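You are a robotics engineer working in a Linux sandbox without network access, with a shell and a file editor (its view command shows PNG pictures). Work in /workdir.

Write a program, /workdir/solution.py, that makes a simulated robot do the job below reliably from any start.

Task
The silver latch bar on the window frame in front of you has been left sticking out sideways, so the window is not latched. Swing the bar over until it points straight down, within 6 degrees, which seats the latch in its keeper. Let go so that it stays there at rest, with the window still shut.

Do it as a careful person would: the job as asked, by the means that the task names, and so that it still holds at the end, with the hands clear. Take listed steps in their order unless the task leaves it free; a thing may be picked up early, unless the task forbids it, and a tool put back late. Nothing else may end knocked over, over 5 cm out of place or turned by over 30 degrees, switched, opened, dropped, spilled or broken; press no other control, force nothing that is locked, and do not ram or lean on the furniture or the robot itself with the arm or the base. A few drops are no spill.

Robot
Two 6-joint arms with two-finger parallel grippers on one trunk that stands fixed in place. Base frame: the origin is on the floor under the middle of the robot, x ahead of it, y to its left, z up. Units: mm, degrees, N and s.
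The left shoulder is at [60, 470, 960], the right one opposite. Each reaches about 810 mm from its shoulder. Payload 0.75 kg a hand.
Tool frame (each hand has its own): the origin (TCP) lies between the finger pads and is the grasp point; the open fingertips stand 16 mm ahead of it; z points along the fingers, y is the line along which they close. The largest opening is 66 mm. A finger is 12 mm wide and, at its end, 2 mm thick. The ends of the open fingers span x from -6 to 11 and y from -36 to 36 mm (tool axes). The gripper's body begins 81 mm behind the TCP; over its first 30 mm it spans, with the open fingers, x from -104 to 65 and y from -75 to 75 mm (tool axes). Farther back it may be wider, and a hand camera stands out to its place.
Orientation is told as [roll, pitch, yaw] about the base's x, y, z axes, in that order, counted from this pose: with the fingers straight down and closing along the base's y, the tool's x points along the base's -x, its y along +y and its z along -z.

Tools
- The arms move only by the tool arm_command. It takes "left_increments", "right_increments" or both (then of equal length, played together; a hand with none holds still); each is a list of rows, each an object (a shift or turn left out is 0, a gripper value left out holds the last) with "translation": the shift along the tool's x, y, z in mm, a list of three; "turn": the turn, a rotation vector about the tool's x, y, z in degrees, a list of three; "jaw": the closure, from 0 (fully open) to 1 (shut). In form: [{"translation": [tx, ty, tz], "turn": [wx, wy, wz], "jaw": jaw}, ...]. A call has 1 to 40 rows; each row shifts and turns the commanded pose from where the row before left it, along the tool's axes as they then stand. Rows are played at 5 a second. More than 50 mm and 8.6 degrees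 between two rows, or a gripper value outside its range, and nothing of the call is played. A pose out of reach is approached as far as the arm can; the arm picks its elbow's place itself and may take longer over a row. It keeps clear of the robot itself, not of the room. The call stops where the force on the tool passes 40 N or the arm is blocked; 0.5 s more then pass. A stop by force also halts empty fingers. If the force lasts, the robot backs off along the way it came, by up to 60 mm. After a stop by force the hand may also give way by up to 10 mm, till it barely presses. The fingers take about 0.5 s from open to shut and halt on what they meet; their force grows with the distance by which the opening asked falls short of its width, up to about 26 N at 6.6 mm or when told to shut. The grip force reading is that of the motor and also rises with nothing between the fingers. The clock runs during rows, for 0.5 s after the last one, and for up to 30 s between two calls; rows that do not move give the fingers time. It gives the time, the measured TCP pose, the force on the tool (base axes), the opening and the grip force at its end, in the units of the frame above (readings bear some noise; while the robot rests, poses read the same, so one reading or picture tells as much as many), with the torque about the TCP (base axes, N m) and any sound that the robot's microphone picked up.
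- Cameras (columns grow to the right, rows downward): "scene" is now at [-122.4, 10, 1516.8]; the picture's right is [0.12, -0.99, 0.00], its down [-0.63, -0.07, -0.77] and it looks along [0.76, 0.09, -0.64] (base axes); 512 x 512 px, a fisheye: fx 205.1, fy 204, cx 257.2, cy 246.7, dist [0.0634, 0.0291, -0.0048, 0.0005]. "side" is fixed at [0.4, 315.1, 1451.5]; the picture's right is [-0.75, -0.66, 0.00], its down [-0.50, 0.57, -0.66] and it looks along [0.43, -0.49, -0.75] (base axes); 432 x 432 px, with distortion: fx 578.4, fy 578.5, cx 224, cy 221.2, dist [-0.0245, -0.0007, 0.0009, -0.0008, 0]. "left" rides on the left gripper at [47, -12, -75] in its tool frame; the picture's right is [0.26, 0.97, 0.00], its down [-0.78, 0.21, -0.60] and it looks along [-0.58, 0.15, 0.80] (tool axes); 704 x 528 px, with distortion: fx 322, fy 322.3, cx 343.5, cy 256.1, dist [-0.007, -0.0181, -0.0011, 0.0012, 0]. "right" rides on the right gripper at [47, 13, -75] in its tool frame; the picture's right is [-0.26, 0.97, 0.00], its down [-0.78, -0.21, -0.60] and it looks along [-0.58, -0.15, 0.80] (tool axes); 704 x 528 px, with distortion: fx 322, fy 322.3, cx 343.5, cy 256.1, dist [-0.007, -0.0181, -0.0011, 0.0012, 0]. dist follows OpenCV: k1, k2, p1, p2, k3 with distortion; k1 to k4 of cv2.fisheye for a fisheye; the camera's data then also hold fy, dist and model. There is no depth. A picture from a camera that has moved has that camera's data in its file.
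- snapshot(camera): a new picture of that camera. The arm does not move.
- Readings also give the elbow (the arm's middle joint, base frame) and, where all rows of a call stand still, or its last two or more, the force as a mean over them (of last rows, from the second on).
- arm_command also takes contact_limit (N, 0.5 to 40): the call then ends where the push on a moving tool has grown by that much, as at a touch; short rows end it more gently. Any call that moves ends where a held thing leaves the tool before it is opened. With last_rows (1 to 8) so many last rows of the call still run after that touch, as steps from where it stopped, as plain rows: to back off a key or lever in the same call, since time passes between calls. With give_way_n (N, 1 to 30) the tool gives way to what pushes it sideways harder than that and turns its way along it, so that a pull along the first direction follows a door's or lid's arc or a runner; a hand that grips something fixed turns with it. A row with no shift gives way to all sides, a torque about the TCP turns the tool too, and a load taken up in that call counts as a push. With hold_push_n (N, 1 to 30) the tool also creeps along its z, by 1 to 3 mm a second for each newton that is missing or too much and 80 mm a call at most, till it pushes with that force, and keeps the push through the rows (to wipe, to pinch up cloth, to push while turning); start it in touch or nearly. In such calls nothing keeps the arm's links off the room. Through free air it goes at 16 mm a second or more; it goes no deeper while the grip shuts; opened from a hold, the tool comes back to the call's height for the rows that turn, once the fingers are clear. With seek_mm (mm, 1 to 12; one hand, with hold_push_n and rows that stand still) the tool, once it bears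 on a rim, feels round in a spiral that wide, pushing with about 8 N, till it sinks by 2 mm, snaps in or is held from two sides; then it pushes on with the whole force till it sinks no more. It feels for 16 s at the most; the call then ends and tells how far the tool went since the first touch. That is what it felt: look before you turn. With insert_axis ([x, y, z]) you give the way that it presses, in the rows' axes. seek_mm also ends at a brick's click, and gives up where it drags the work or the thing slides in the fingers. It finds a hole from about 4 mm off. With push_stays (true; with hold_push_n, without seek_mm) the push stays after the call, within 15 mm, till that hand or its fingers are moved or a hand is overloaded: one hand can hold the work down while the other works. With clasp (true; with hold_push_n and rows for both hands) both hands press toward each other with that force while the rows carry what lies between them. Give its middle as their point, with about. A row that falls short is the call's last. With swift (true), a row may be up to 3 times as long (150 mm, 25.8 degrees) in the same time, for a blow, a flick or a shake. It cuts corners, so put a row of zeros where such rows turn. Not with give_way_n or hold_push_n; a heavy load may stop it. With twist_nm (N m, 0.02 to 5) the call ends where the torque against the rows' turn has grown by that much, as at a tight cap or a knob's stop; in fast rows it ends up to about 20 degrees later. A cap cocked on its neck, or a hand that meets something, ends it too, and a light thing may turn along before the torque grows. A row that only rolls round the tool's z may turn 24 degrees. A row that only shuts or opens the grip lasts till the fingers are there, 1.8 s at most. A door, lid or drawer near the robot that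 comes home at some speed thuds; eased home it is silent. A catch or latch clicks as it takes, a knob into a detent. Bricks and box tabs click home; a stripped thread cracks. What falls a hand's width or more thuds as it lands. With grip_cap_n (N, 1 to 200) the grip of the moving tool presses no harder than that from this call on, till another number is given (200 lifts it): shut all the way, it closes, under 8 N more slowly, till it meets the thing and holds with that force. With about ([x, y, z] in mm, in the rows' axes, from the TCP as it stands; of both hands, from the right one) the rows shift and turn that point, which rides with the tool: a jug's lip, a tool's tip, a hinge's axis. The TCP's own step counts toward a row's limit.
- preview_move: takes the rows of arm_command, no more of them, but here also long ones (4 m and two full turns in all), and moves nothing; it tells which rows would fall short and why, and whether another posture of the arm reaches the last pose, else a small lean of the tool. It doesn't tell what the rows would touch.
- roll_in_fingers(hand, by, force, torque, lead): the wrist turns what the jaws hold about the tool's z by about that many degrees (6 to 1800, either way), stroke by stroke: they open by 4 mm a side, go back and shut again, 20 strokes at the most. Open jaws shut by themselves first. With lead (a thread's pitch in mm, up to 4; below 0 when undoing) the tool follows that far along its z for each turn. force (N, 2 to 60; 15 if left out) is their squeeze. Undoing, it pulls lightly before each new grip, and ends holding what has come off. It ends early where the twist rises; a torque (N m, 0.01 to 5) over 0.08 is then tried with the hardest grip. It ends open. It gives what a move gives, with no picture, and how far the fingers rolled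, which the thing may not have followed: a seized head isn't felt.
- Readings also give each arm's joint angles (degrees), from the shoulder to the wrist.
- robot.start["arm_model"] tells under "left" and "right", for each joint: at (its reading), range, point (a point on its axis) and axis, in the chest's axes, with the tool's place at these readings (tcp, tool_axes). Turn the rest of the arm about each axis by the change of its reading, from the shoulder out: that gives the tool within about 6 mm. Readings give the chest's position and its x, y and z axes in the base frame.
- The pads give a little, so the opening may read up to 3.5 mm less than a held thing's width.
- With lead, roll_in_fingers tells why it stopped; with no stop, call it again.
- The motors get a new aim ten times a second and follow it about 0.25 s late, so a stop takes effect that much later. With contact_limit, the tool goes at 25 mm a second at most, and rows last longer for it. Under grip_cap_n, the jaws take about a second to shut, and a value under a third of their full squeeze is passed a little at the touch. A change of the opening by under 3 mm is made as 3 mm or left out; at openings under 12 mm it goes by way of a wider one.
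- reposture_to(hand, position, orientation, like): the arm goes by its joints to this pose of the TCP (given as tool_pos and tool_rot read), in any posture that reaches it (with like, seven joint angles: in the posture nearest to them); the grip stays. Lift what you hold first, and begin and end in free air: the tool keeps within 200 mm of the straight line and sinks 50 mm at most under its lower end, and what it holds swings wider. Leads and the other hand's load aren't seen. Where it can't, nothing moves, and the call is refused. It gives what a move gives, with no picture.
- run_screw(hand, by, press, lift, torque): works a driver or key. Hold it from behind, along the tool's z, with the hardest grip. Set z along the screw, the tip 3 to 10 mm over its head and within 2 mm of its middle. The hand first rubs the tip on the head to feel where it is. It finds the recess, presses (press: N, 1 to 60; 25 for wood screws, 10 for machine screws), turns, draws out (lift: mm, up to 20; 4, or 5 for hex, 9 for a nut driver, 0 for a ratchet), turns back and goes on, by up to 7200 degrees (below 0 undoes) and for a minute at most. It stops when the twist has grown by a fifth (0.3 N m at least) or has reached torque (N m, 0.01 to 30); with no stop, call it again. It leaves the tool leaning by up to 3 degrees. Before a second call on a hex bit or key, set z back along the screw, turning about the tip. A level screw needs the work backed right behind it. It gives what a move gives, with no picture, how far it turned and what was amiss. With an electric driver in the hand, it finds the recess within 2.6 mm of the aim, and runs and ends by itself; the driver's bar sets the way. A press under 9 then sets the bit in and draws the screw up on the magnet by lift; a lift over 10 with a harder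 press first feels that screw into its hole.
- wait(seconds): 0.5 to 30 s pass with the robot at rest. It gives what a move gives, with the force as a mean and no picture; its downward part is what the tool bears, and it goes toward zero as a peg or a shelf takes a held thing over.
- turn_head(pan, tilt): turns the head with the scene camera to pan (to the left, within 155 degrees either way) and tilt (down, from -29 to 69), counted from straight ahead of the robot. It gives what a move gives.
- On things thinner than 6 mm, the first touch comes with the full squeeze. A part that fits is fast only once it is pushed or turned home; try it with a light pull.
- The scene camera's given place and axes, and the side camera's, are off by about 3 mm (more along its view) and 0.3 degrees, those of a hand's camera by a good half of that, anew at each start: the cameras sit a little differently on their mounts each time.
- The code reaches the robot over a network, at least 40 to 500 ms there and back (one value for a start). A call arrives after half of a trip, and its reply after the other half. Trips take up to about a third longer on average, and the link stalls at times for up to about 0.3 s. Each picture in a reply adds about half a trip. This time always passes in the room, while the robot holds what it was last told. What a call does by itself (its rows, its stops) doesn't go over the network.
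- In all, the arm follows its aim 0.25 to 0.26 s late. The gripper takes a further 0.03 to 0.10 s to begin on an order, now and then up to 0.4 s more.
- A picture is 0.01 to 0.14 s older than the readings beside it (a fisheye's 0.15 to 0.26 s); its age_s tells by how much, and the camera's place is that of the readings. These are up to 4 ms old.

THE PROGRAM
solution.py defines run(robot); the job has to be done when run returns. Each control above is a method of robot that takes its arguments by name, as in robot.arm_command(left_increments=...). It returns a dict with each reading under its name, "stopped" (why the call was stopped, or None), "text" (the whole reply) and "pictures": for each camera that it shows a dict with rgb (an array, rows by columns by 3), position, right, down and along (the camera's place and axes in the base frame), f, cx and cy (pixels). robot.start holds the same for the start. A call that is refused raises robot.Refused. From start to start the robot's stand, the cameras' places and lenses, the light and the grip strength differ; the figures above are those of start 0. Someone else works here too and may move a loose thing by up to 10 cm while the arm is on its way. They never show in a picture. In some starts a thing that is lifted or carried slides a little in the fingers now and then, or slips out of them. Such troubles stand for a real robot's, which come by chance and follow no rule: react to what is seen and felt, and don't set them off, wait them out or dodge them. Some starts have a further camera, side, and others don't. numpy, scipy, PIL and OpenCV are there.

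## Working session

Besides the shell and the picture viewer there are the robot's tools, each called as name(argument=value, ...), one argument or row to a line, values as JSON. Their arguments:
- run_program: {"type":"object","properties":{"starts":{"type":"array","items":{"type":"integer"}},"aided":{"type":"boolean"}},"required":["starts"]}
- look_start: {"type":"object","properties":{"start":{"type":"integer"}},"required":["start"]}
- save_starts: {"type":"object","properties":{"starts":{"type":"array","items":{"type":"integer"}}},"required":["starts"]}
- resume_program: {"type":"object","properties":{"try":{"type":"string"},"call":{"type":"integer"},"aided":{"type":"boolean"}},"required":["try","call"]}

Start 0 reads:
clock: 0.0
left_tool_pos: [322.7, 146.0, 959.0]
left_tool_rot: [0.5, 0.3, 0.0]
left_ft_force: [-1.3, 0.5, -0.2]
left_wrist_torque: [0.04, -0.03, 0.0]
left_finger_gap: 66.0
left_gripper_force: 0.0
left_joint angles: [51.0, 13.8, 0.0, 91.3, 0.0, 75.5, 50.9]
left_elbow: [141.9, 368.9, 1236.9]
right_tool_pos: [261.9, -124.3, 1000.6]
right_tool_rot: [-0.5, 0.2, 0.1]
right_ft_force: [0.4, -0.6, -0.5]
right_wrist_torque: [-0.02, -0.07, 0.03]
right_finger_gap: 66.0
right_gripper_force: 0.0
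right_joint angles: [59.7, 9.1, 0.0, 89.8, 0.0, 81.6, 59.6]
right_elbow: [113.1, -378.0, 1247.0]
chest position: [0.0, 0.0, 959.9]
chest axes: [[1.0, 0.0, 0.0], [0.0, 1.0, 0.0], [0.0, 0.0, 1.0]]
head pan, tilt: [6.7, 39.6]
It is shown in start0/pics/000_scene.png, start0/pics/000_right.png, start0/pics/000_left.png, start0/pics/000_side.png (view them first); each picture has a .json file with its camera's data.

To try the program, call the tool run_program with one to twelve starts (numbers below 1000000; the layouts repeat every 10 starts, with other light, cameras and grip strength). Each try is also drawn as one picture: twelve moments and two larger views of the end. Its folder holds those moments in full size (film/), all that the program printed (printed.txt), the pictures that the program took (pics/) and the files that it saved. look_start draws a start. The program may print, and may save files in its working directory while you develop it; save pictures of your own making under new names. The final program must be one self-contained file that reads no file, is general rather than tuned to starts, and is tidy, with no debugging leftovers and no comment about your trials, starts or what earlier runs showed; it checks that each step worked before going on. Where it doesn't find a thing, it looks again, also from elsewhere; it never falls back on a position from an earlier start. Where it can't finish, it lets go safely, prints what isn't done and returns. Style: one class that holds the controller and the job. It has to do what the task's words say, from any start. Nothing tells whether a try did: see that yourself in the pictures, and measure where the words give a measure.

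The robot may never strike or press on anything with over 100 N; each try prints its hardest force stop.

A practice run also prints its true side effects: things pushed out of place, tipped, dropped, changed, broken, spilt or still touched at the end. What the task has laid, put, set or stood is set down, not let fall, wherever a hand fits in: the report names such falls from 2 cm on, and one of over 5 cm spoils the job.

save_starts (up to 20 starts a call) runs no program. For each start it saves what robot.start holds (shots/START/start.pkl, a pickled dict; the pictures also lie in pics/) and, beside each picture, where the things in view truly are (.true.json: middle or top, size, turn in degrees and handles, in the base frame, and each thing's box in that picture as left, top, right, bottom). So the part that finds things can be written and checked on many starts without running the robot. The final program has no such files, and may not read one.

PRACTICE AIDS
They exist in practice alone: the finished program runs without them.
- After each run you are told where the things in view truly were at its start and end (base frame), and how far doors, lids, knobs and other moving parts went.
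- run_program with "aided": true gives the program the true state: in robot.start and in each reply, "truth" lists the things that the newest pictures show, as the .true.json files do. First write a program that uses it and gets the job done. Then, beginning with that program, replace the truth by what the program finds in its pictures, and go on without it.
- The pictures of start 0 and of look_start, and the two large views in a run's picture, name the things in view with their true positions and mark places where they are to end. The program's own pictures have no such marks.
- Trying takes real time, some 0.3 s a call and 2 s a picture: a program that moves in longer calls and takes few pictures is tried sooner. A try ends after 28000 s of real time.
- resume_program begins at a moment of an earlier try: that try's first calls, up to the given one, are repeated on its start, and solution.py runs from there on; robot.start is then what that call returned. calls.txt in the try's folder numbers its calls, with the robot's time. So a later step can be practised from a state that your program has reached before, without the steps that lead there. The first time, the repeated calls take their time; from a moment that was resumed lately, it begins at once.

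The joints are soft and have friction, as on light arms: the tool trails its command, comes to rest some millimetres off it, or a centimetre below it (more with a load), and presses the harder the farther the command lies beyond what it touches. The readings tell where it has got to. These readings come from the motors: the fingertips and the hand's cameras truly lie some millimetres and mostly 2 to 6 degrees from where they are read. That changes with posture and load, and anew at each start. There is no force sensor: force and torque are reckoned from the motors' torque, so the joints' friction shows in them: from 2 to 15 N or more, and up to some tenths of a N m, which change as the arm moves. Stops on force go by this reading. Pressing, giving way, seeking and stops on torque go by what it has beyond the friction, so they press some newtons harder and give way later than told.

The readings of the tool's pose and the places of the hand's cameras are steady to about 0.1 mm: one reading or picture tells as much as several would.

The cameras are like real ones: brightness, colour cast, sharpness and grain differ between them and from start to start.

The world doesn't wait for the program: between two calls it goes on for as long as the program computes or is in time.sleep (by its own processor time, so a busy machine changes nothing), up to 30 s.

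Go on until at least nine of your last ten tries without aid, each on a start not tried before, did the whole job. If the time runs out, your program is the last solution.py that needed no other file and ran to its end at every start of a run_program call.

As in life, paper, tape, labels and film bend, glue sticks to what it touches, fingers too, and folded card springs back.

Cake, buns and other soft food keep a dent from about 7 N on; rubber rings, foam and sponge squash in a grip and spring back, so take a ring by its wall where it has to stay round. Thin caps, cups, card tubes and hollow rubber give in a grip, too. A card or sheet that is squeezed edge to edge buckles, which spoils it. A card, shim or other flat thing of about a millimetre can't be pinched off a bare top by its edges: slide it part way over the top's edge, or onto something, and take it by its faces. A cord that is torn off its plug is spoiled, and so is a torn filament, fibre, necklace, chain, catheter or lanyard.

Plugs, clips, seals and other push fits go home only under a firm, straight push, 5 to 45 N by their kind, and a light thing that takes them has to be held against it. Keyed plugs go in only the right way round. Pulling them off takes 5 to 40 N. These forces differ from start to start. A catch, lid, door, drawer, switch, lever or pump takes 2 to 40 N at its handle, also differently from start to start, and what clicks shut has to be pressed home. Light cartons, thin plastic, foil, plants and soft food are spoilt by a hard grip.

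```bash
cd /workdir; ls -laR . | head -50; for f in start0/pics/*.json; do echo $f; cat $f; echo; done
```

```text
.:
total 16
drwxr-xr-x  4 agent agent 4096 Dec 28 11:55 .
drwxr-xr-x 22 root  root  4096 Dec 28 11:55 ..
drwxr-xr-x  2 agent agent 4096 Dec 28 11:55 pics
drwxr-xr-x  3 agent agent 4096 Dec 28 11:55 start0

./pics:
total 8
drwxr-xr-x 2 agent agent 4096 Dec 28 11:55 .
drwxr-xr-x 4 agent agent 4096 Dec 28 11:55 ..

./start0:
total 12
drwxr-xr-x 3 agent agent 4096 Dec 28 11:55 .
drwxr-xr-x 4 agent agent 4096 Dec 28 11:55 ..
drwxr-xr-x 2 agent agent 4096 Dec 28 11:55 pics

./start0/pics:
total 1524
drwxr-xr-x 2 agent agent   4096 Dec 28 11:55 .
drwxr-xr-x 3 agent agent   4096 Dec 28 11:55 ..
-rw-r--r-- 1 agent agent    274 Jan  1  1970 000_left.json
-rw-r--r-- 1 agent agent 479094 Jan  1  1970 000_left.png
-rw-r--r-- 1 agent agent    278 Jan  1  1970 000_right.json
-rw-r--r-- 1 agent agent 433134 Jan  1  1970 000_right.png
-rw-r--r-- 1 agent agent    272 Jan  1  1970 000_scene.json
-rw-r--r-- 1 agent agent 322863 Jan  1  1970 000_scene.png
-rw-r--r-- 1 agent agent    275 Jan  1  1970 000_side.json
-rw-r--r-- 1 agent agent 298638 Jan  1  1970 000_side.png
start0/pics/000_left.json
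{"position": [275.6, 134.1, 1034.4], "right": [-0.2552, 0.9668, 0.0087], "down": [0.7789, 0.2002, 0.5943], "along": [0.5729, 0.1584, -0.8042], "f": 322.0, "cx": 343.5, "cy": 256.1, "fy": 322.3, "dist": [-0.007, -0.0181, -0.0011, 0.0012, 0], "model": "radial", "age_s": 0.05}
start0/pics/000_right.json
{"position": [215.5, -110.9, 1076.5], "right": [0.2555, 0.9668, -0.0095], "down": [0.7774, -0.1997, 0.5965], "along": [0.5748, -0.1597, -0.8025], "f": 322.0, "cx": 343.5, "cy": 256.1, "fy": 322.3, "dist": [-0.007, -0.0181, -0.0011, 0.0012, 0], "model": "radial", "age_s": 0.038}
start0/pics/000_scene.json
{"position": [-122.4, 10.0, 1516.8], "right": [0.1175, -0.9931, 0.0], "down": [-0.6334, -0.0749, -0.7702], "along": [0.7648, 0.0905, -0.6379], "f": 205.1, "cx": 257.2, "cy": 246.7, "fy": 204.0, "dist": [0.0634, 0.0291, -0.0048, 0.0005], "model": "fisheye", "age_s": 0.175}
start0/pics/000_side.json
{"position": [0.4, 315.1, 1451.5], "right": [-0.7536, -0.6574, 0.0], "down": [-0.4957, 0.5683, -0.6568], "along": [0.4317, -0.4949, -0.7541], "f": 578.4, "cx": 224.0, "cy": 221.2, "fy": 578.5, "dist": [-0.0245, -0.0007, 0.0009, -0.0008, 0], "model": "radial", "age_s": 0.032}
```

View /workdir/start0/pics/000_scene.png

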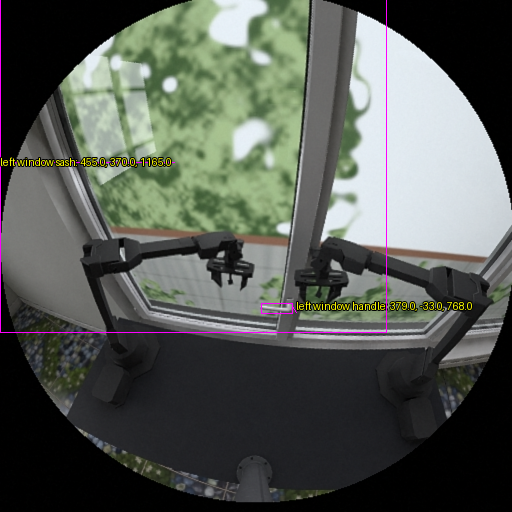

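View /workdir/start0/pics/000_right.png

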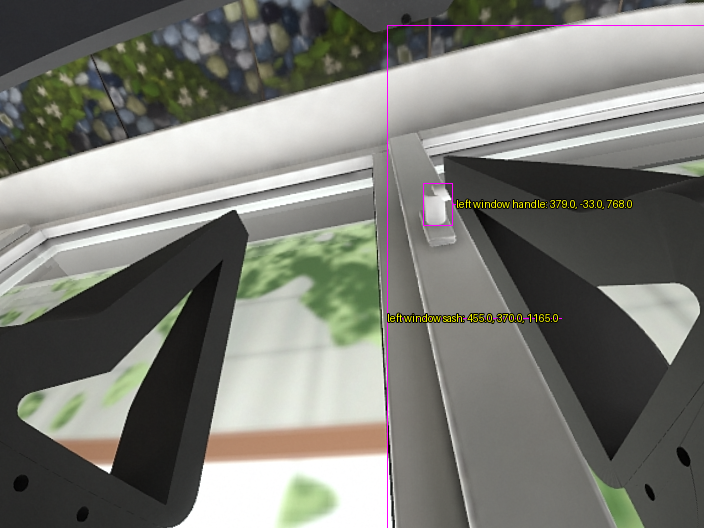

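View /workdir/start0/pics/000_left.png

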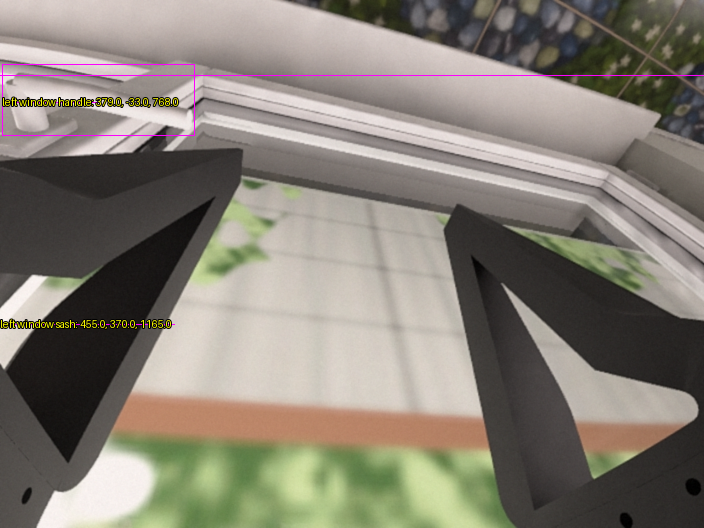

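View /workdir/start0/pics/000_side.png

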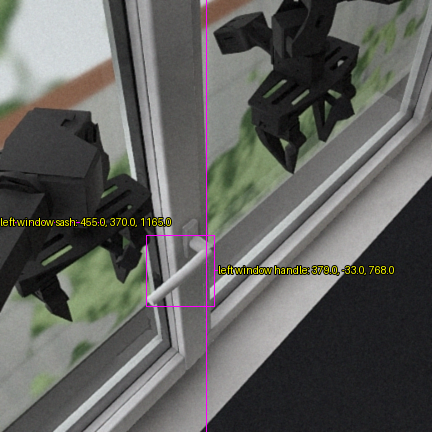

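save_starts(
  starts=[0,1,2,3,4,5,6,7,8,9,10,11,12,13,14,15,16,17,18,19],
)

```text
shots/0: start.pkl, pics/000_scene.true.json, pics/000_right.true.json, pics/000_left.true.json, pics/000_side.true.json
shots/1: start.pkl, pics/000_scene.true.json, pics/000_right.true.json, pics/000_left.true.json, pics/000_side.true.json
shots/2: start.pkl, pics/000_scene.true.json, pics/000_right.true.json, pics/000_left.true.json, pics/000_side.true.json
shots/3: start.pkl, pics/000_scene.true.json, pics/000_right.true.json, pics/000_left.true.json, pics/000_side.true.json
shots/4: start.pkl, pics/000_scene.true.json, pics/000_right.true.json, pics/000_left.true.json, pics/000_side.true.json
shots/5: start.pkl, pics/000_scene.true.json, pics/000_right.true.json, pics/000_left.true.json, pics/000_side.true.json
shots/6: start.pkl, pics/000_scene.true.json, pics/000_right.true.json, pics/000_left.true.json, pics/000_side.true.json
shots/7: start.pkl, pics/000_scene.true.json, pics/000_right.true.json, pics/000_left.true.json, pics/000_side.true.json
shots/8: start.pkl, pics/000_scene.true.json, pics/000_right.true.json, pics/000_left.true.json, pics/000_side.true.json
shots/9: start.pkl, pics/000_scene.true.json, pics/000_right.true.json, pics/000_left.true.json, pics/000_side.true.json
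shots/10: start.pkl, pics/000_scene.true.json, pics/000_right.true.json, pics/000_left.true.json, pics/000_side.true.json
shots/11: start.pkl, pics/000_scene.true.json, pics/000_right.true.json, pics/000_left.true.json, pics/000_side.true.json
shots/12: start.pkl, pics/000_scene.true.json, pics/000_right.true.json, pics/000_left.true.json, pics/000_side.true.json
shots/13: start.pkl, pics/000_scene.true.json, pics/000_right.true.json, pics/000_left.true.json, pics/000_side.true.json
shots/14: start.pkl, pics/000_scene.true.json, pics/000_right.true.json, pics/000_left.true.json, pics/000_side.true.json
shots/15: start.pkl, pics/000_scene.true.json, pics/000_right.true.json, pics/000_left.true.json, pics/000_side.true.json
shots/16: start.pkl, pics/000_scene.true.json, pics/000_right.true.json, pics/000_left.true.json, pics/000_side.true.json
shots/17: start.pkl, pics/000_scene.true.json, pics/000_right.true.json, pics/000_left.true.json, pics/000_side.true.json
shots/18: start.pkl, pics/000_scene.true.json, pics/000_right.true.json, pics/000_left.true.json, pics/000_side.true.json
shots/19: start.pkl, pics/000_scene.true.json, pics/000_right.true.json, pics/000_left.true.json, pics/000_side.true.json
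```

```bash
cd /workdir; ls shots/0 shots/0/pics; cat shots/0/pics/000_scene.true.json; echo; python3 -c "
import pickle,pprint,numpy as np
d=pickle.load(open('shots/0/start.pkl','rb'))
for k,v in d.items():
    if k=='pictures':
        for c,p in v.items(): print(c,{a:(b.shape if hasattr(b,'shape') and a=='rgb' else b) for a,b in p.items()})
    else: print(k); pprint.pprint(v,width=200)
"; nproc; python3 -V; python3 -c "import cv2,scipy,numpy;print(cv2.__version__,scipy.__version__,numpy.__version__)"; pip list 2>/dev/null
```

```text
shots/0:
pics
start.pkl

shots/0/pics:
000_left.json
000_left.png
000_left.true.json
000_right.json
000_right.png
000_right.true.json
000_scene.json
000_scene.png
000_scene.true.json
000_side.json
000_side.png
000_side.true.json
{"time_s": 0.0, "things": [{"name": "left window handle", "centre": [379.0, -33.0, 768.0], "handles": [[371.0, 6.0, 768.0]], "moves": "turns", "axis": [1.0, 0.0, 0.0], "pivot": [413.0, -74.0, 768.0], "now": 90.0, "shut_open": [0.0, 90.0], "box": [261, 303, 292, 313]}, {"name": "left window sash", "centre": [455.0, 370.0, 1165.0], "handles": [[371.0, 6.0, 768.0]], "moves": "turns", "axis": [0.0, 0.0, -1.0], "pivot": [413.0, 832.0, 1165.0], "now": 0.0, "shut_open": [0.0, 80.0], "box": [0, -5, 386, 332]}]}
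stopped
None
text
('clock: 0.0\n'
 'left_tool_pos: [322.7, 146.0, 959.0]\n'
 'left_tool_rot: [0.5, 0.3, 0.0]\n'
 'left_ft_force: [-1.3, 0.5, -0.2]\n'
 'left_wrist_torque: [0.04, -0.03, 0.0]\n'
 'left_finger_gap: 66.0\n'
 'left_gripper_force: 0.0\n'
 'left_joint angles: [51.0, 13.8, 0.0, 91.3, 0.0, 75.5, 50.9]\n'
 'left_elbow: [141.9, 368.9, 1236.9]\n'
 'right_tool_pos: [261.9, -124.3, 1000.6]\n'
 'right_tool_rot: [-0.5, 0.2, 0.1]\n'
 'right_ft_force: [0.4, -0.6, -0.5]\n'
 'right_wrist_torque: [-0.02, -0.07, 0.03]\n'
 'right_finger_gap: 66.0\n'
 'right_gripper_force: 0.0\n'
 'right_joint angles: [59.7, 9.1, 0.0, 89.8, 0.0, 81.6, 59.6]\n'
 'right_elbow: [113.1, -378.0, 1247.0]\n'
 'chest position: [0.0, 0.0, 959.9]\n'
 'chest axes: [[1.0, 0.0, 0.0], [0.0, 1.0, 0.0], [0.0, 0.0, 1.0]]\n'
 'head pan, tilt: [6.7, 39.6]')
clock
0.0
left_tool_pos
[322.7, 146.0, 959.0]
left_tool_rot
[0.5, 0.3, 0.0]
left_ft_force
[-1.3, 0.5, -0.2]
left_wrist_torque
[0.04, -0.03, 0.0]
left_finger_gap
66.0
left_gripper_force
0.0
left_joint angles
[51.0, 13.8, 0.0, 91.3, 0.0, 75.5, 50.9]
left_elbow
[141.9, 368.9, 1236.9]
right_tool_pos
[261.9, -124.3, 1000.6]
right_tool_rot
[-0.5, 0.2, 0.1]
right_ft_force
[0.4, -0.6, -0.5]
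right_wrist_torque
[-0.02, -0.07, 0.03]
right_finger_gap
66.0
right_gripper_force
0.0
right_joint angles
[59.7, 9.1, 0.0, 89.8, 0.0, 81.6, 59.6]
right_elbow
[113.1, -378.0, 1247.0]
chest position
[0.0, 0.0, 959.9]
chest axes
[[1.0, 0.0, 0.0], [0.0, 1.0, 0.0], [0.0, 0.0, 1.0]]
head pan, tilt
[6.7, 39.6]
scene {'position': array([-122.4,   10. , 1516.8]), 'right': array([ 0.1175, -0.9931,  0.    ]), 'down': array([-0.6334, -0.0749, -0.7702]), 'along': array([ 0.7648,  0.0905, -0.6379]), 'f': 205.1, 'cx': 257.2, 'cy': 246.7, 'fy': 204.0, 'dist': array([ 0.0634,  0.0291, -0.0048,  0.0005]), 'model': 'fisheye', 'age_s': 0.175, 'rgb': (512, 512, 3)}
right {'position': array([ 215.5, -110.9, 1076.5]), 'right': array([ 0.2555,  0.9668, -0.0095]), 'down': array([ 0.7774, -0.1997,  0.5965]), 'along': array([ 0.5748, -0.1597, -0.8025]), 'f': 322.0, 'cx': 343.5, 'cy': 256.1, 'fy': 322.3, 'dist': array([-0.007 , -0.0181, -0.0011,  0.0012,  0.    ]), 'model': 'radial', 'age_s': 0.038, 'rgb': (528, 704, 3)}
left {'position': array([ 275.6,  134.1, 1034.4]), 'right': array([-0.2552,  0.9668,  0.0087]), 'down': array([0.7789, 0.2002, 0.5943]), 'along': array([ 0.5729,  0.1584, -0.8042]), 'f': 322.0, 'cx': 343.5, 'cy': 256.1, 'fy': 322.3, 'dist': array([-0.007 , -0.0181, -0.0011,  0.0012,  0.    ]), 'model': 'radial', 'age_s': 0.05, 'rgb': (528, 704, 3)}
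side {'position': array([4.0000e-01, 3.1510e+02, 1.4515e+03]), 'right': array([-0.7536, -0.6574,  0.    ]), 'down': array([-0.4957,  0.5683, -0.6568]), 'along': array([ 0.4317, -0.4949, -0.7541]), 'f': 578.4, 'cx': 224.0, 'cy': 221.2, 'fy': 578.5, 'dist': array([-0.0245, -0.0007,  0.0009, -0.0008,  0.    ]), 'model': 'radial', 'age_s': 0.032, 'rgb': (432, 432, 3)}
arm_model
{'left': {'at': [50.97, 13.83, 0.0, 91.31, 0.01, 75.46, 50.95],
          'axis': [[0.0, 0.0, -1.0], [0.7768, 0.6298, 0.0], [0.0, 0.0, 0.0], [0.7768, 0.6298, 0.0], [-0.6079, 0.7498, 0.2612], [0.7768, 0.6298, -0.0002], [0.0067, -0.008, 0.9999]],
          'point': [[60.0, 470.0, -48.0], [60.0, 470.0, 0.0], [60.0, 470.0, 0.0], [141.6, 369.4, 277.1], [263.2, 219.4, 224.8], [323.9, 144.4, 198.7], [323.2, 145.3, 94.0]],
          'range': [[-175.0, 175.0], [-104.0, 70.0], [0.0, 0.0], [2.0, 178.0], [-175.0, 175.0], [-105.0, 126.0], [-175.0, 175.0]],
          'slides': [False, False, False, False, False, False, False],
          'tcp': [322.7, 146.0, -1.0],
          'tool_axes': [[-1.0, -0.0005, 0.0059], [-0.0005, 1.0, 0.008], [-0.0059, 0.008, -1.0]]},
 'right': {'at': [59.73, 9.08, 0.0, 89.85, -0.02, 81.64, 59.61],
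           'axis': [[0.0, 0.0, 1.0], [-0.8637, 0.504, 0.0], [0.0, 0.0, 0.0], [-0.8637, 0.504, 0.0], [0.4979, 0.8532, -0.1551], [-0.8637, 0.504, -0.0004], [-0.0046, -0.0087, -1.0]],
           'point': [[60.0, -470.0, -48.1], [60.0, -470.0, 0.0], [60.0, -470.0, 0.0], [113.5, -378.3, 286.9], [213.1, -207.7, 255.8], [262.9, -122.4, 240.3], [262.4, -123.3, 135.6]],
           'range': [[-175.0, 175.0], [-104.0, 70.0], [0.0, 0.0], [2.0, 178.0], [-175.0, 175.0], [-105.0, 126.0], [-175.0, 175.0]],
           'slides': [False, False, False, False, False, False, False],
           'tcp': [262.0, -124.1, 40.6],
           'tool_axes': [[-1.0, -0.0014, 0.0038], [-0.0014, 1.0, -0.0087], [-0.0038, -0.0087, -1.0]]}}
2
Python 3.13.15
4.12.0 1.16.1 2.3.5
```

```bash
cd /workdir; for i in $(seq 0 19); do echo "== $i"; cat shots/$i/pics/000_scene.true.json; echo; done
```

```text
== 0
{"time_s": 0.0, "things": [{"name": "left window handle", "centre": [379.0, -33.0, 768.0], "handles": [[371.0, 6.0, 768.0]], "moves": "turns", "axis": [1.0, 0.0, 0.0], "pivot": [413.0, -74.0, 768.0], "now": 90.0, "shut_open": [0.0, 90.0], "box": [261, 303, 292, 313]}, {"name": "left window sash", "centre": [455.0, 370.0, 1165.0], "handles": [[371.0, 6.0, 768.0]], "moves": "turns", "axis": [0.0, 0.0, -1.0], "pivot": [413.0, 832.0, 1165.0], "now": 0.0, "shut_open": [0.0, 80.0], "box": [0, -5, 386, 332]}]}
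== 1
{"time_s": 0.0, "things": [{"name": "left window handle", "centre": [329.0, 17.0, 768.0], "handles": [[321.0, 56.0, 768.0]], "moves": "turns", "axis": [1.0, 0.0, 0.0], "pivot": [363.0, -24.0, 768.0], "now": 90.0, "shut_open": [0.0, 90.0], "box": [279, 330, 312, 344]}, {"name": "left window sash", "centre": [405.0, 420.0, 1165.0], "handles": [[321.0, 56.0, 768.0]], "moves": "turns", "axis": [0.0, 0.0, -1.0], "pivot": [363.0, 882.0, 1165.0], "now": 0.0, "shut_open": [0.0, 80.0], "box": [28, 7, 437, 345]}]}
== 2
{"time_s": 0.0, "things": [{"name": "left window handle", "centre": [329.0, -33.0, 768.0], "handles": [[321.0, 6.0, 768.0]], "moves": "turns", "axis": [1.0, 0.0, 0.0], "pivot": [363.0, -74.0, 768.0], "now": 90.0, "shut_open": [0.0, 90.0], "box": [238, 295, 269, 305]}, {"name": "left window sash", "centre": [405.0, 370.0, 1165.0], "handles": [[321.0, 6.0, 768.0]], "moves": "turns", "axis": [0.0, 0.0, -1.0], "pivot": [363.0, 832.0, 1165.0], "now": 0.0, "shut_open": [0.0, 80.0], "box": [0, -11, 314, 335]}]}
== 3
{"time_s": 0.0, "things": [{"name": "left window handle", "centre": [379.0, -33.0, 768.0], "handles": [[371.0, 6.0, 768.0]], "moves": "turns", "axis": [1.0, 0.0, 0.0], "pivot": [413.0, -74.0, 768.0], "now": 90.0, "shut_open": [0.0, 90.0], "box": [309, 272, 341, 289]}, {"name": "left window sash", "centre": [455.0, 370.0, 1165.0], "handles": [[371.0, 6.0, 768.0]], "moves": "turns", "axis": [0.0, 0.0, -1.0], "pivot": [413.0, 832.0, 1165.0], "now": 0.0, "shut_open": [0.0, 80.0], "box": [71, 7, 511, 301]}]}
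== 4
{"time_s": 0.0, "things": [{"name": "left window handle", "centre": [329.0, 17.0, 768.0], "handles": [[321.0, 56.0, 768.0]], "moves": "turns", "axis": [1.0, 0.0, 0.0], "pivot": [363.0, -24.0, 768.0], "now": 90.0, "shut_open": [0.0, 90.0], "box": [219, 195, 251, 207]}, {"name": "left window sash", "centre": [405.0, 420.0, 1165.0], "handles": [[321.0, 56.0, 768.0]], "moves": "turns", "axis": [0.0, 0.0, -1.0], "pivot": [363.0, 882.0, 1165.0], "now": 0.0, "shut_open": [0.0, 80.0], "box": [-4, -13, 257, 245]}]}
== 5
{"time_s": 0.0, "things": [{"name": "left window handle", "centre": [329.0, -33.0, 768.0], "handles": [[321.0, 6.0, 768.0]], "moves": "turns", "axis": [1.0, 0.0, 0.0], "pivot": [363.0, -74.0, 768.0], "now": 90.0, "shut_open": [0.0, 90.0], "box": [172, 206, 202, 230]}, {"name": "left window sash", "centre": [405.0, 370.0, 1165.0], "handles": [[321.0, 6.0, 768.0]], "moves": "turns", "axis": [0.0, 0.0, -1.0], "pivot": [363.0, 832.0, 1165.0], "now": 0.0, "shut_open": [0.0, 80.0], "box": [0, -12, 231, 341]}]}
== 6
{"time_s": 0.0, "things": [{"name": "left window handle", "centre": [379.0, -33.0, 768.0], "handles": [[371.0, 6.0, 768.0]], "moves": "turns", "axis": [1.0, 0.0, 0.0], "pivot": [413.0, -74.0, 768.0], "now": 90.0, "shut_open": [0.0, 90.0], "box": [289, 296, 320, 308]}, {"name": "left window sash", "centre": [455.0, 370.0, 1165.0], "handles": [[371.0, 6.0, 768.0]], "moves": "turns", "axis": [0.0, 0.0, -1.0], "pivot": [413.0, 832.0, 1165.0], "now": 0.0, "shut_open": [0.0, 80.0], "box": [27, 13, 462, 314]}]}
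== 7
{"time_s": 0.0, "things": [{"name": "left window handle", "centre": [329.0, 17.0, 768.0], "handles": [[321.0, 56.0, 768.0]], "moves": "turns", "axis": [1.0, 0.0, 0.0], "pivot": [363.0, -24.0, 768.0], "now": 90.0, "shut_open": [0.0, 90.0], "box": [258, 217, 291, 226]}, {"name": "left window sash", "centre": [405.0, 420.0, 1165.0], "handles": [[321.0, 56.0, 768.0]], "moves": "turns", "axis": [0.0, 0.0, -1.0], "pivot": [363.0, 882.0, 1165.0], "now": -0.0, "shut_open": [0.0, 80.0], "box": [-4, -3, 399, 248]}]}
== 8
{"time_s": 0.0, "things": [{"name": "left window handle", "centre": [329.0, -33.0, 768.0], "handles": [[321.0, 6.0, 768.0]], "moves": "turns", "axis": [1.0, 0.0, 0.0], "pivot": [363.0, -74.0, 768.0], "now": 90.0, "shut_open": [0.0, 90.0], "box": [318, 328, 353, 350]}, {"name": "left window sash", "centre": [405.0, 370.0, 1165.0], "handles": [[321.0, 6.0, 768.0]], "moves": "turns", "axis": [0.0, 0.0, -1.0], "pivot": [363.0, 832.0, 1165.0], "now": 0.0, "shut_open": [0.0, 80.0], "box": [107, 0, 511, 357]}]}
== 9
{"time_s": 0.0, "things": [{"name": "left window handle", "centre": [379.0, -33.0, 768.0], "handles": [[371.0, 6.0, 768.0]], "moves": "turns", "axis": [1.0, 0.0, 0.0], "pivot": [413.0, -74.0, 768.0], "now": 90.0, "shut_open": [0.0, 90.0], "box": [159, 204, 186, 228]}, {"name": "left window sash", "centre": [455.0, 370.0, 1165.0], "handles": [[371.0, 6.0, 768.0]], "moves": "turns", "axis": [0.0, 0.0, -1.0], "pivot": [413.0, 832.0, 1165.0], "now": 0.0, "shut_open": [0.0, 80.0], "box": [2, -12, 225, 357]}]}
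== 10
{"time_s": 0.0, "things": [{"name": "left window handle", "centre": [379.0, -33.0, 768.0], "handles": [[371.0, 6.0, 768.0]], "moves": "turns", "axis": [1.0, 0.0, 0.0], "pivot": [413.0, -74.0, 768.0], "now": 90.0, "shut_open": [0.0, 90.0], "box": [264, 310, 294, 319]}, {"name": "left window sash", "centre": [455.0, 370.0, 1165.0], "handles": [[371.0, 6.0, 768.0]], "moves": "turns", "axis": [0.0, 0.0, -1.0], "pivot": [413.0, 832.0, 1165.0], "now": 0.0, "shut_open": [0.0, 80.0], "box": [1, -4, 388, 337]}]}
== 11
{"time_s": 0.0, "things": [{"name": "left window handle", "centre": [329.0, 17.0, 768.0], "handles": [[321.0, 56.0, 768.0]], "moves": "turns", "axis": [1.0, 0.0, 0.0], "pivot": [363.0, -24.0, 768.0], "now": 90.0, "shut_open": [0.0, 90.0], "box": [203, 198, 233, 214]}, {"name": "left window sash", "centre": [405.0, 420.0, 1165.0], "handles": [[321.0, 56.0, 768.0]], "moves": "turns", "axis": [0.0, 0.0, -1.0], "pivot": [363.0, 882.0, 1165.0], "now": 0.0, "shut_open": [0.0, 80.0], "box": [-3, -13, 247, 269]}]}
== 12
{"time_s": 0.0, "things": [{"name": "left window handle", "centre": [329.0, -33.0, 768.0], "handles": [[321.0, 6.0, 768.0]], "moves": "turns", "axis": [1.0, 0.0, 0.0], "pivot": [363.0, -74.0, 768.0], "now": 90.0, "shut_open": [0.0, 90.0], "box": [308, 231, 339, 247]}, {"name": "left window sash", "centre": [405.0, 370.0, 1165.0], "handles": [[321.0, 6.0, 768.0]], "moves": "turns", "axis": [0.0, 0.0, -1.0], "pivot": [363.0, 832.0, 1165.0], "now": 0.0, "shut_open": [0.0, 80.0], "box": [57, 10, 518, 262]}]}
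== 13
{"time_s": 0.0, "things": [{"name": "left window handle", "centre": [379.0, -33.0, 768.0], "handles": [[371.0, 6.0, 768.0]], "moves": "turns", "axis": [1.0, 0.0, 0.0], "pivot": [413.0, -74.0, 768.0], "now": 90.0, "shut_open": [0.0, 90.0], "box": [269, 208, 300, 217]}, {"name": "left window sash", "centre": [455.0, 370.0, 1165.0], "handles": [[371.0, 6.0, 768.0]], "moves": "turns", "axis": [0.0, 0.0, -1.0], "pivot": [413.0, 832.0, 1165.0], "now": 0.0, "shut_open": [0.0, 80.0], "box": [-4, 0, 415, 247]}]}
== 14
{"time_s": 0.0, "things": [{"name": "left window handle", "centre": [329.0, 17.0, 768.0], "handles": [[321.0, 56.0, 768.0]], "moves": "turns", "axis": [1.0, 0.0, 0.0], "pivot": [363.0, -24.0, 768.0], "now": 90.0, "shut_open": [0.0, 90.0], "box": [188, 308, 221, 327]}, {"name": "left window sash", "centre": [405.0, 420.0, 1165.0], "handles": [[321.0, 56.0, 768.0]], "moves": "turns", "axis": [0.0, 0.0, -1.0], "pivot": [363.0, 882.0, 1165.0], "now": 0.0, "shut_open": [0.0, 80.0], "box": [8, -12, 240, 401]}]}
== 15
{"time_s": 0.0, "things": [{"name": "left window handle", "centre": [329.0, -33.0, 768.0], "handles": [[321.0, 6.0, 768.0]], "moves": "turns", "axis": [1.0, 0.0, 0.0], "pivot": [363.0, -74.0, 768.0], "now": 90.0, "shut_open": [0.0, 90.0], "box": [236, 287, 269, 298]}, {"name": "left window sash", "centre": [405.0, 370.0, 1165.0], "handles": [[321.0, 6.0, 768.0]], "moves": "turns", "axis": [0.0, 0.0, -1.0], "pivot": [363.0, 832.0, 1165.0], "now": 0.0, "shut_open": [0.0, 80.0], "box": [-1, -12, 310, 330]}]}
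== 16
{"time_s": 0.0, "things": [{"name": "left window handle", "centre": [379.0, -33.0, 768.0], "handles": [[371.0, 6.0, 768.0]], "moves": "turns", "axis": [1.0, 0.0, 0.0], "pivot": [413.0, -74.0, 768.0], "now": 90.0, "shut_open": [0.0, 90.0], "box": [302, 282, 333, 296]}, {"name": "left window sash", "centre": [455.0, 370.0, 1165.0], "handles": [[371.0, 6.0, 768.0]], "moves": "turns", "axis": [0.0, 0.0, -1.0], "pivot": [413.0, 832.0, 1165.0], "now": 0.0, "shut_open": [0.0, 80.0], "box": [53, 13, 491, 306]}]}
== 17
{"time_s": 0.0, "things": [{"name": "left window handle", "centre": [329.0, 17.0, 768.0], "handles": [[321.0, 56.0, 768.0]], "moves": "turns", "axis": [1.0, 0.0, 0.0], "pivot": [363.0, -24.0, 768.0], "now": 90.0, "shut_open": [0.0, 90.0], "box": [320, 251, 350, 272]}, {"name": "left window sash", "centre": [405.0, 420.0, 1165.0], "handles": [[321.0, 56.0, 768.0]], "moves": "turns", "axis": [0.0, 0.0, -1.0], "pivot": [363.0, 882.0, 1165.0], "now": 0.0, "shut_open": [0.0, 80.0], "box": [112, -3, 517, 285]}]}
== 18
{"time_s": 0.0, "things": [{"name": "left window handle", "centre": [329.0, -33.0, 768.0], "handles": [[321.0, 6.0, 768.0]], "moves": "turns", "axis": [1.0, 0.0, 0.0], "pivot": [363.0, -74.0, 768.0], "now": 90.0, "shut_open": [0.0, 90.0], "box": [238, 306, 270, 317]}, {"name": "left window sash", "centre": [405.0, 370.0, 1165.0], "handles": [[321.0, 6.0, 768.0]], "moves": "turns", "axis": [0.0, 0.0, -1.0], "pivot": [363.0, 832.0, 1165.0], "now": 0.0, "shut_open": [0.0, 80.0], "box": [1, -11, 316, 346]}]}
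== 19
{"time_s": 0.0, "things": [{"name": "left window handle", "centre": [379.0, -33.0, 768.0], "handles": [[371.0, 6.0, 768.0]], "moves": "turns", "axis": [1.0, 0.0, 0.0], "pivot": [413.0, -74.0, 768.0], "now": 90.0, "shut_open": [0.0, 90.0], "box": [188, 265, 217, 283]}, {"name": "left window sash", "centre": [455.0, 370.0, 1165.0], "handles": [[371.0, 6.0, 768.0]], "moves": "turns", "axis": [0.0, 0.0, -1.0], "pivot": [413.0, 832.0, 1165.0], "now": 0.0, "shut_open": [0.0, 80.0], "box": [3, -12, 240, 371]}]}
```

```bash
cd /workdir; mkdir -p dev; cat > dev/m1.py <<'E'
import pickle,numpy as np,cv2
ims=[]
for i in range(20):
    d=pickle.load(open(f'shots/{i}/start.pkl','rb'))
    print(i,d['left_tool_pos'],d['left_tool_rot'],d['right_tool_pos'],d['right_tool_rot'],d['head pan, tilt'],d['chest position'],list(d['pictures']),d['pictures']['scene']['position'],d['pictures']['scene']['f'],d['pictures']['scene']['rgb'].shape,d['pictures']['left']['rgb'].shape,d['pictures']['left']['f'],d['pictures']['side']['position'] if 'side' in d['pictures'] else None)
    ims.append(d['pictures']['scene']['rgb'])
cv2.imwrite('dev/scenes.png',np.vstack([np.hstack([cv2.resize(x,(512,512)) for x in ims[r*4:r*4+4]]) for r in range(3)])[:,:,::-1])
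E
python3 dev/m1.py
```

```text
0 [322.7, 146.0, 959.0] [0.5, 0.3, 0.0] [261.9, -124.3, 1000.6] [-0.5, 0.2, 0.1] [6.7, 39.6] [0.0, 0.0, 959.9] ['scene', 'right', 'left', 'side'] [-122.4   10.  1516.8] 205.1 (512, 512, 3) (528, 704, 3) 322.0 [4.0000e-01 3.1510e+02 1.4515e+03]
1 [265.8, 114.7, 963.0] [0.6, 0.5, -0.1] [265.4, -115.9, 981.5] [-0.4, 0.3, 0.0] [19.6, 35.8] [-0.1, -0.1, 959.9] ['scene', 'right', 'left', 'side'] [-124.4   29.5 1522.7] 205.1 (512, 512, 3) (528, 704, 3) 322.0 [ -71.3 -378.2 1394.2]
2 [282.9, 62.5, 1044.5] [0.5, 0.4, -0.1] [289.8, -412.1, 912.4] [-0.2, 0.6, 0.2] [-4.5, 43.6] [0.1, -0.0, 959.9] ['scene', 'right', 'left', 'side'] [-124.8   -6.4 1511.1] 205.1 (512, 512, 3) (528, 704, 3) 322.0 [-114.1  276.2 1391.4]
3 [330.3, 125.8, 1022.5] [0.5, 0.5, -0.1] [266.4, -114.8, 1024.9] [-0.6, 0.3, 0.1] [27.7, 49.8] [0.1, -0.1, 959.8] ['scene', 'right', 'left', 'side'] [-138.7   35.9 1502.3] 205.1 (512, 512, 3) (528, 704, 3) 322.0 [ -92.3 -398.1 1326.6]
4 [262.3, 122.7, 960.7] [0.5, 0.4, 0.1] [289.6, -411.7, 912.2] [-0.1, 0.7, 0.0] [-6.4, 68.8] [-0.0, 0.0, 960.0] ['scene', 'right', 'left', 'side'] [-151.4   -6.2 1480.2] 205.1 (512, 512, 3) (528, 704, 3) 322.0 [-187.7 -671.9 1261.6]
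5 [268.5, 109.7, 996.5] [0.5, 0.3, 0.3] [294.6, -195.9, 1010.9] [-0.3, 0.3, 0.0] [-34.3, 68.8] [0.2, 0.1, 960.0] ['scene', 'right', 'left', 'side'] [-160.8  -31.4 1480.2] 205.1 (512, 512, 3) (528, 704, 3) 322.0 [-142.4 -522.5 1230.6]
6 [323.6, 144.0, 1059.7] [0.5, 0.5, 0.3] [263.7, -120.9, 1007.5] [-0.5, 0.3, 0.0] [18.1, 43.0] [-0.1, 0.1, 960.2] ['scene', 'right', 'left', 'side'] [-128.1   25.8 1512. ] 205.1 (512, 512, 3) (528, 704, 3) 322.0 [-188.6  596.8 1629.3]
7 [254.7, 138.6, 1012.3] [0.5, 0.4, 0.0] [290.0, -411.6, 912.2] [-0.2, 0.6, 0.1] [10.9, 64.4] [-0.1, 0.0, 960.0] ['scene', 'right', 'left', 'side'] [-146.6   11.6 1484.7] 205.1 (512, 512, 3) (528, 704, 3) 322.0 [-122.2  276.5 1443. ]
8 [267.0, 112.7, 1035.7] [0.6, 0.4, 0.1] [289.5, -411.6, 912.3] [-0.1, 0.6, 0.2] [33.8, 38.9] [-0.0, -0.1, 960.0] ['scene', 'right', 'left', 'side'] [-135.7   47.7 1517.9] 205.1 (512, 512, 3) (528, 704, 3) 322.0 [ -82.7  328.4 1398. ]
9 [279.7, 76.1, 1060.3] [0.6, 0.4, -0.1] [299.5, -189.7, 996.6] [-0.4, 0.2, 0.0] [-39.1, 68.8] [0.1, 0.1, 960.1] ['scene', 'right', 'left', 'side'] [-163.6  -35.2 1480.2] 205.1 (512, 512, 3) (528, 704, 3) 322.0 [-103.3  407.8 1242.6]
10 [279.4, 78.3, 1028.6] [0.7, 0.4, 0.0] [317.9, -158.8, 1019.3] [-0.8, 0.5, -3.9] [7.7, 38.0] [0.1, -0.0, 960.1] ['scene', 'right', 'left', 'side'] [-121.5   11.6 1519.3] 205.1 (512, 512, 3) (528, 704, 3) 322.0 [ -89.1 -524.6 1225.9]
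11 [252.1, 144.0, 1020.2] [0.7, 0.3, -0.2] [265.0, -117.5, 1037.0] [-0.5, 0.4, 0.1] [-14.4, 68.8] [-0.1, -0.0, 960.1] ['scene', 'right', 'left', 'side'] [-152.8  -13.9 1480.2] 205.1 (512, 512, 3) (528, 704, 3) 322.0 [-148.  -413.8 1294.9]
12 [278.4, 78.5, 988.5] [0.5, 0.4, 0.3] [289.9, -411.7, 912.3] [-0.2, 0.6, 0.1] [28.8, 63.7] [0.1, 0.0, 960.1] ['scene', 'right', 'left', 'side'] [-152.5   30.  1485.3] 205.1 (512, 512, 3) (528, 704, 3) 322.0 [-252.8 -621.5 1244.8]
13 [282.5, 64.7, 1060.4] [0.7, 0.4, -0.1] [261.6, -125.3, 983.4] [-0.6, 0.3, 0.1] [9.6, 64.1] [0.3, 0.0, 960.0] ['scene', 'right', 'left', 'side'] [-146.1   10.3 1484.9] 205.1 (512, 512, 3) (528, 704, 3) 322.0 [ 217.1 -936.  1372.5]
14 [268.1, 111.1, 1018.8] [0.9, 0.4, -0.1] [289.9, -411.6, 912.0] [-0.1, 0.7, 0.0] [-20.5, 41.0] [-0.2, 0.1, 959.9] ['scene', 'right', 'left', 'side'] [-128.   -29.5 1514.9] 205.1 (512, 512, 3) (528, 704, 3) 322.0 [ -78.5  211.  1489. ]
15 [273.1, 95.9, 995.4] [0.5, 0.5, 0.0] [255.7, -136.5, 1010.0] [-0.4, 0.3, 0.0] [-4.3, 45.3] [0.2, 0.1, 960.0] ['scene', 'right', 'left', 'side'] [-126.1   -6.1 1508.7] 205.1 (512, 512, 3) (528, 704, 3) 322.0 [-477.5 -548.8 1457.4]
16 [281.8, 66.7, 975.9] [0.6, 0.4, -0.1] [267.1, -113.5, 1034.8] [-0.5, 0.3, 0.0] [24.1, 46.8] [-0.1, -0.0, 960.0] ['scene', 'right', 'left', 'side'] [-134.2   32.7 1506.4] 205.1 (512, 512, 3) (528, 704, 3) 322.0 [ -59.4 -356.9 1392. ]
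17 [253.9, 140.0, 1007.6] [0.4, 0.4, 0.0] [289.8, -411.5, 912.2] [-0.2, 0.6, 0.1] [39.2, 59.0] [-0.2, -0.1, 960.0] ['scene', 'right', 'left', 'side'] [-154.4   42.8 1490.7] 205.1 (512, 512, 3) (528, 704, 3) 322.0 [-329.2  313.3 1755.8]
18 [279.7, 75.4, 957.5] [0.6, 0.4, 0.0] [249.0, -149.3, 1031.3] [-0.4, 0.2, 0.0] [-3.4, 40.6] [-0.0, 0.2, 960.0] ['scene', 'right', 'left', 'side'] [-122.6   -5.  1515.4] 205.1 (512, 512, 3) (528, 704, 3) 322.0 [-109.5  466.4 1218.9]
19 [277.6, 82.8, 959.8] [0.7, 0.3, -0.1] [317.2, -157.6, 1020.8] [-0.5, 0.3, 0.0] [-25.4, 49.9] [-0.0, 0.2, 959.8] ['scene', 'right', 'left', 'side'] [-137.4  -33.1 1502.3] 205.1 (512, 512, 3) (528, 704, 3) 322.0 [ -41.1  348.  1364.4]
```

View /workdir/dev/scenes.png

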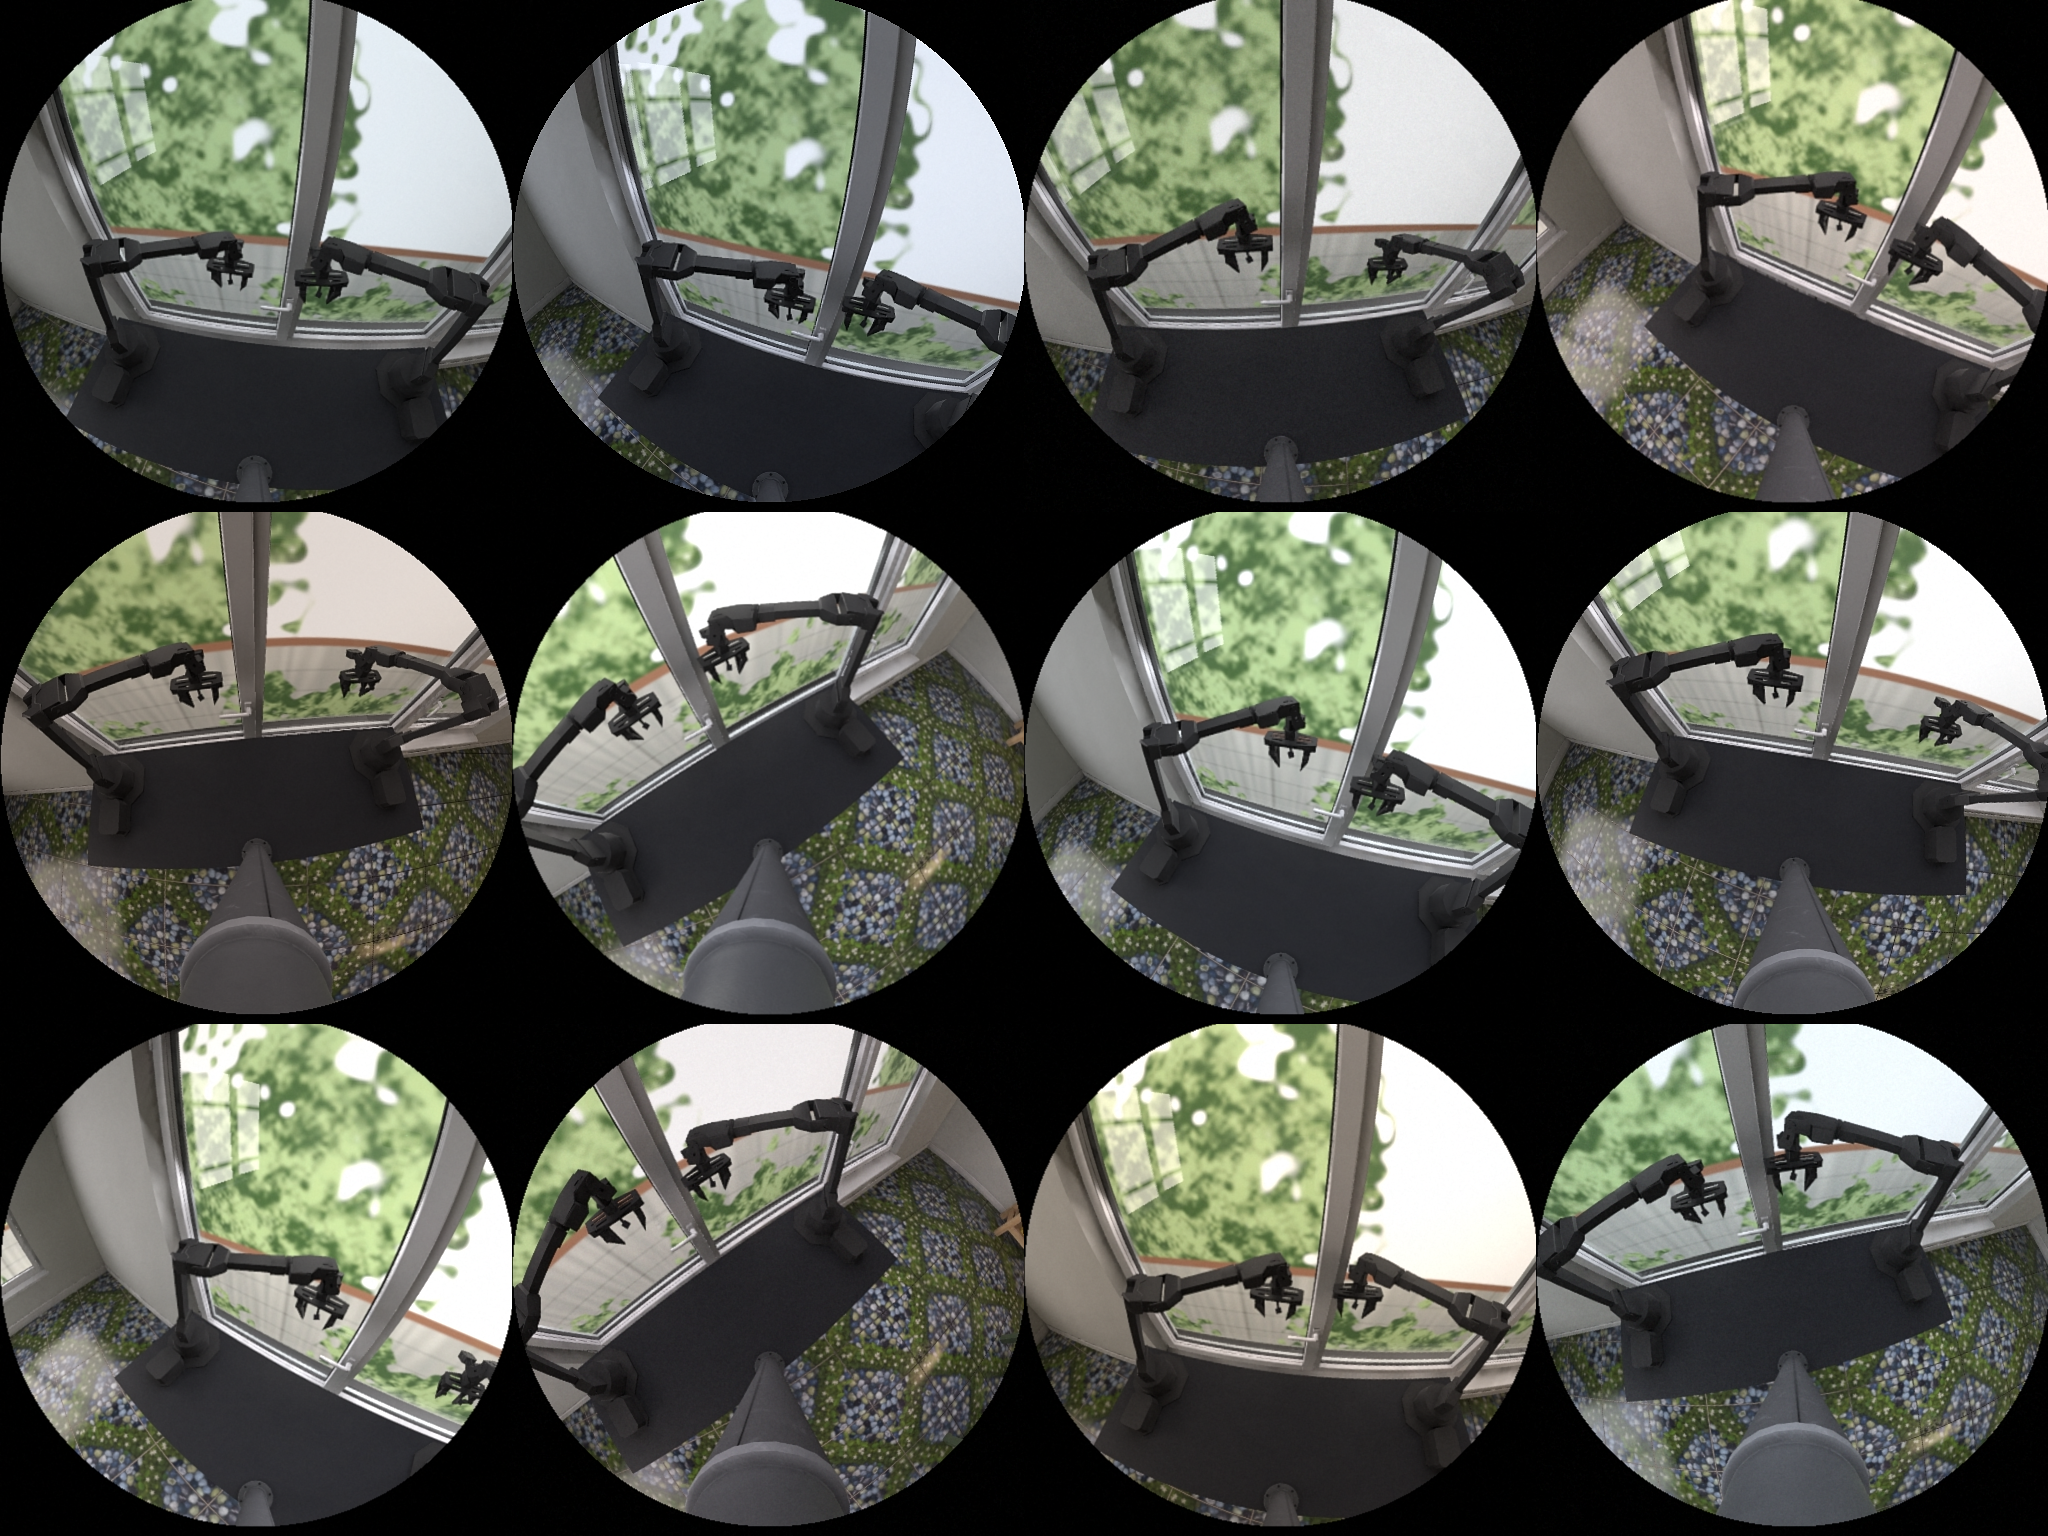

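```bash
cd /workdir; cat > dev/m2.py <<'E'
import pickle,numpy as np,cv2
D=[pickle.load(open(f'shots/{i}/start.pkl','rb')) for i in range(20)]
ims=[d['pictures']['side']['rgb'] for d in D]
cv2.imwrite('dev/sides.png',np.vstack([np.hstack(ims[r*4:r*4+4]) for r in range(4)])[:,:,::-1])
ims=[d['pictures']['left']['rgb'] for d in D]
cv2.imwrite('dev/lefts.png',np.vstack([np.hstack(ims[r*3:r*3+3]) for r in range(3)])[:,:,::-1])
E
python3 dev/m2.py
```

```text
(no output)
```

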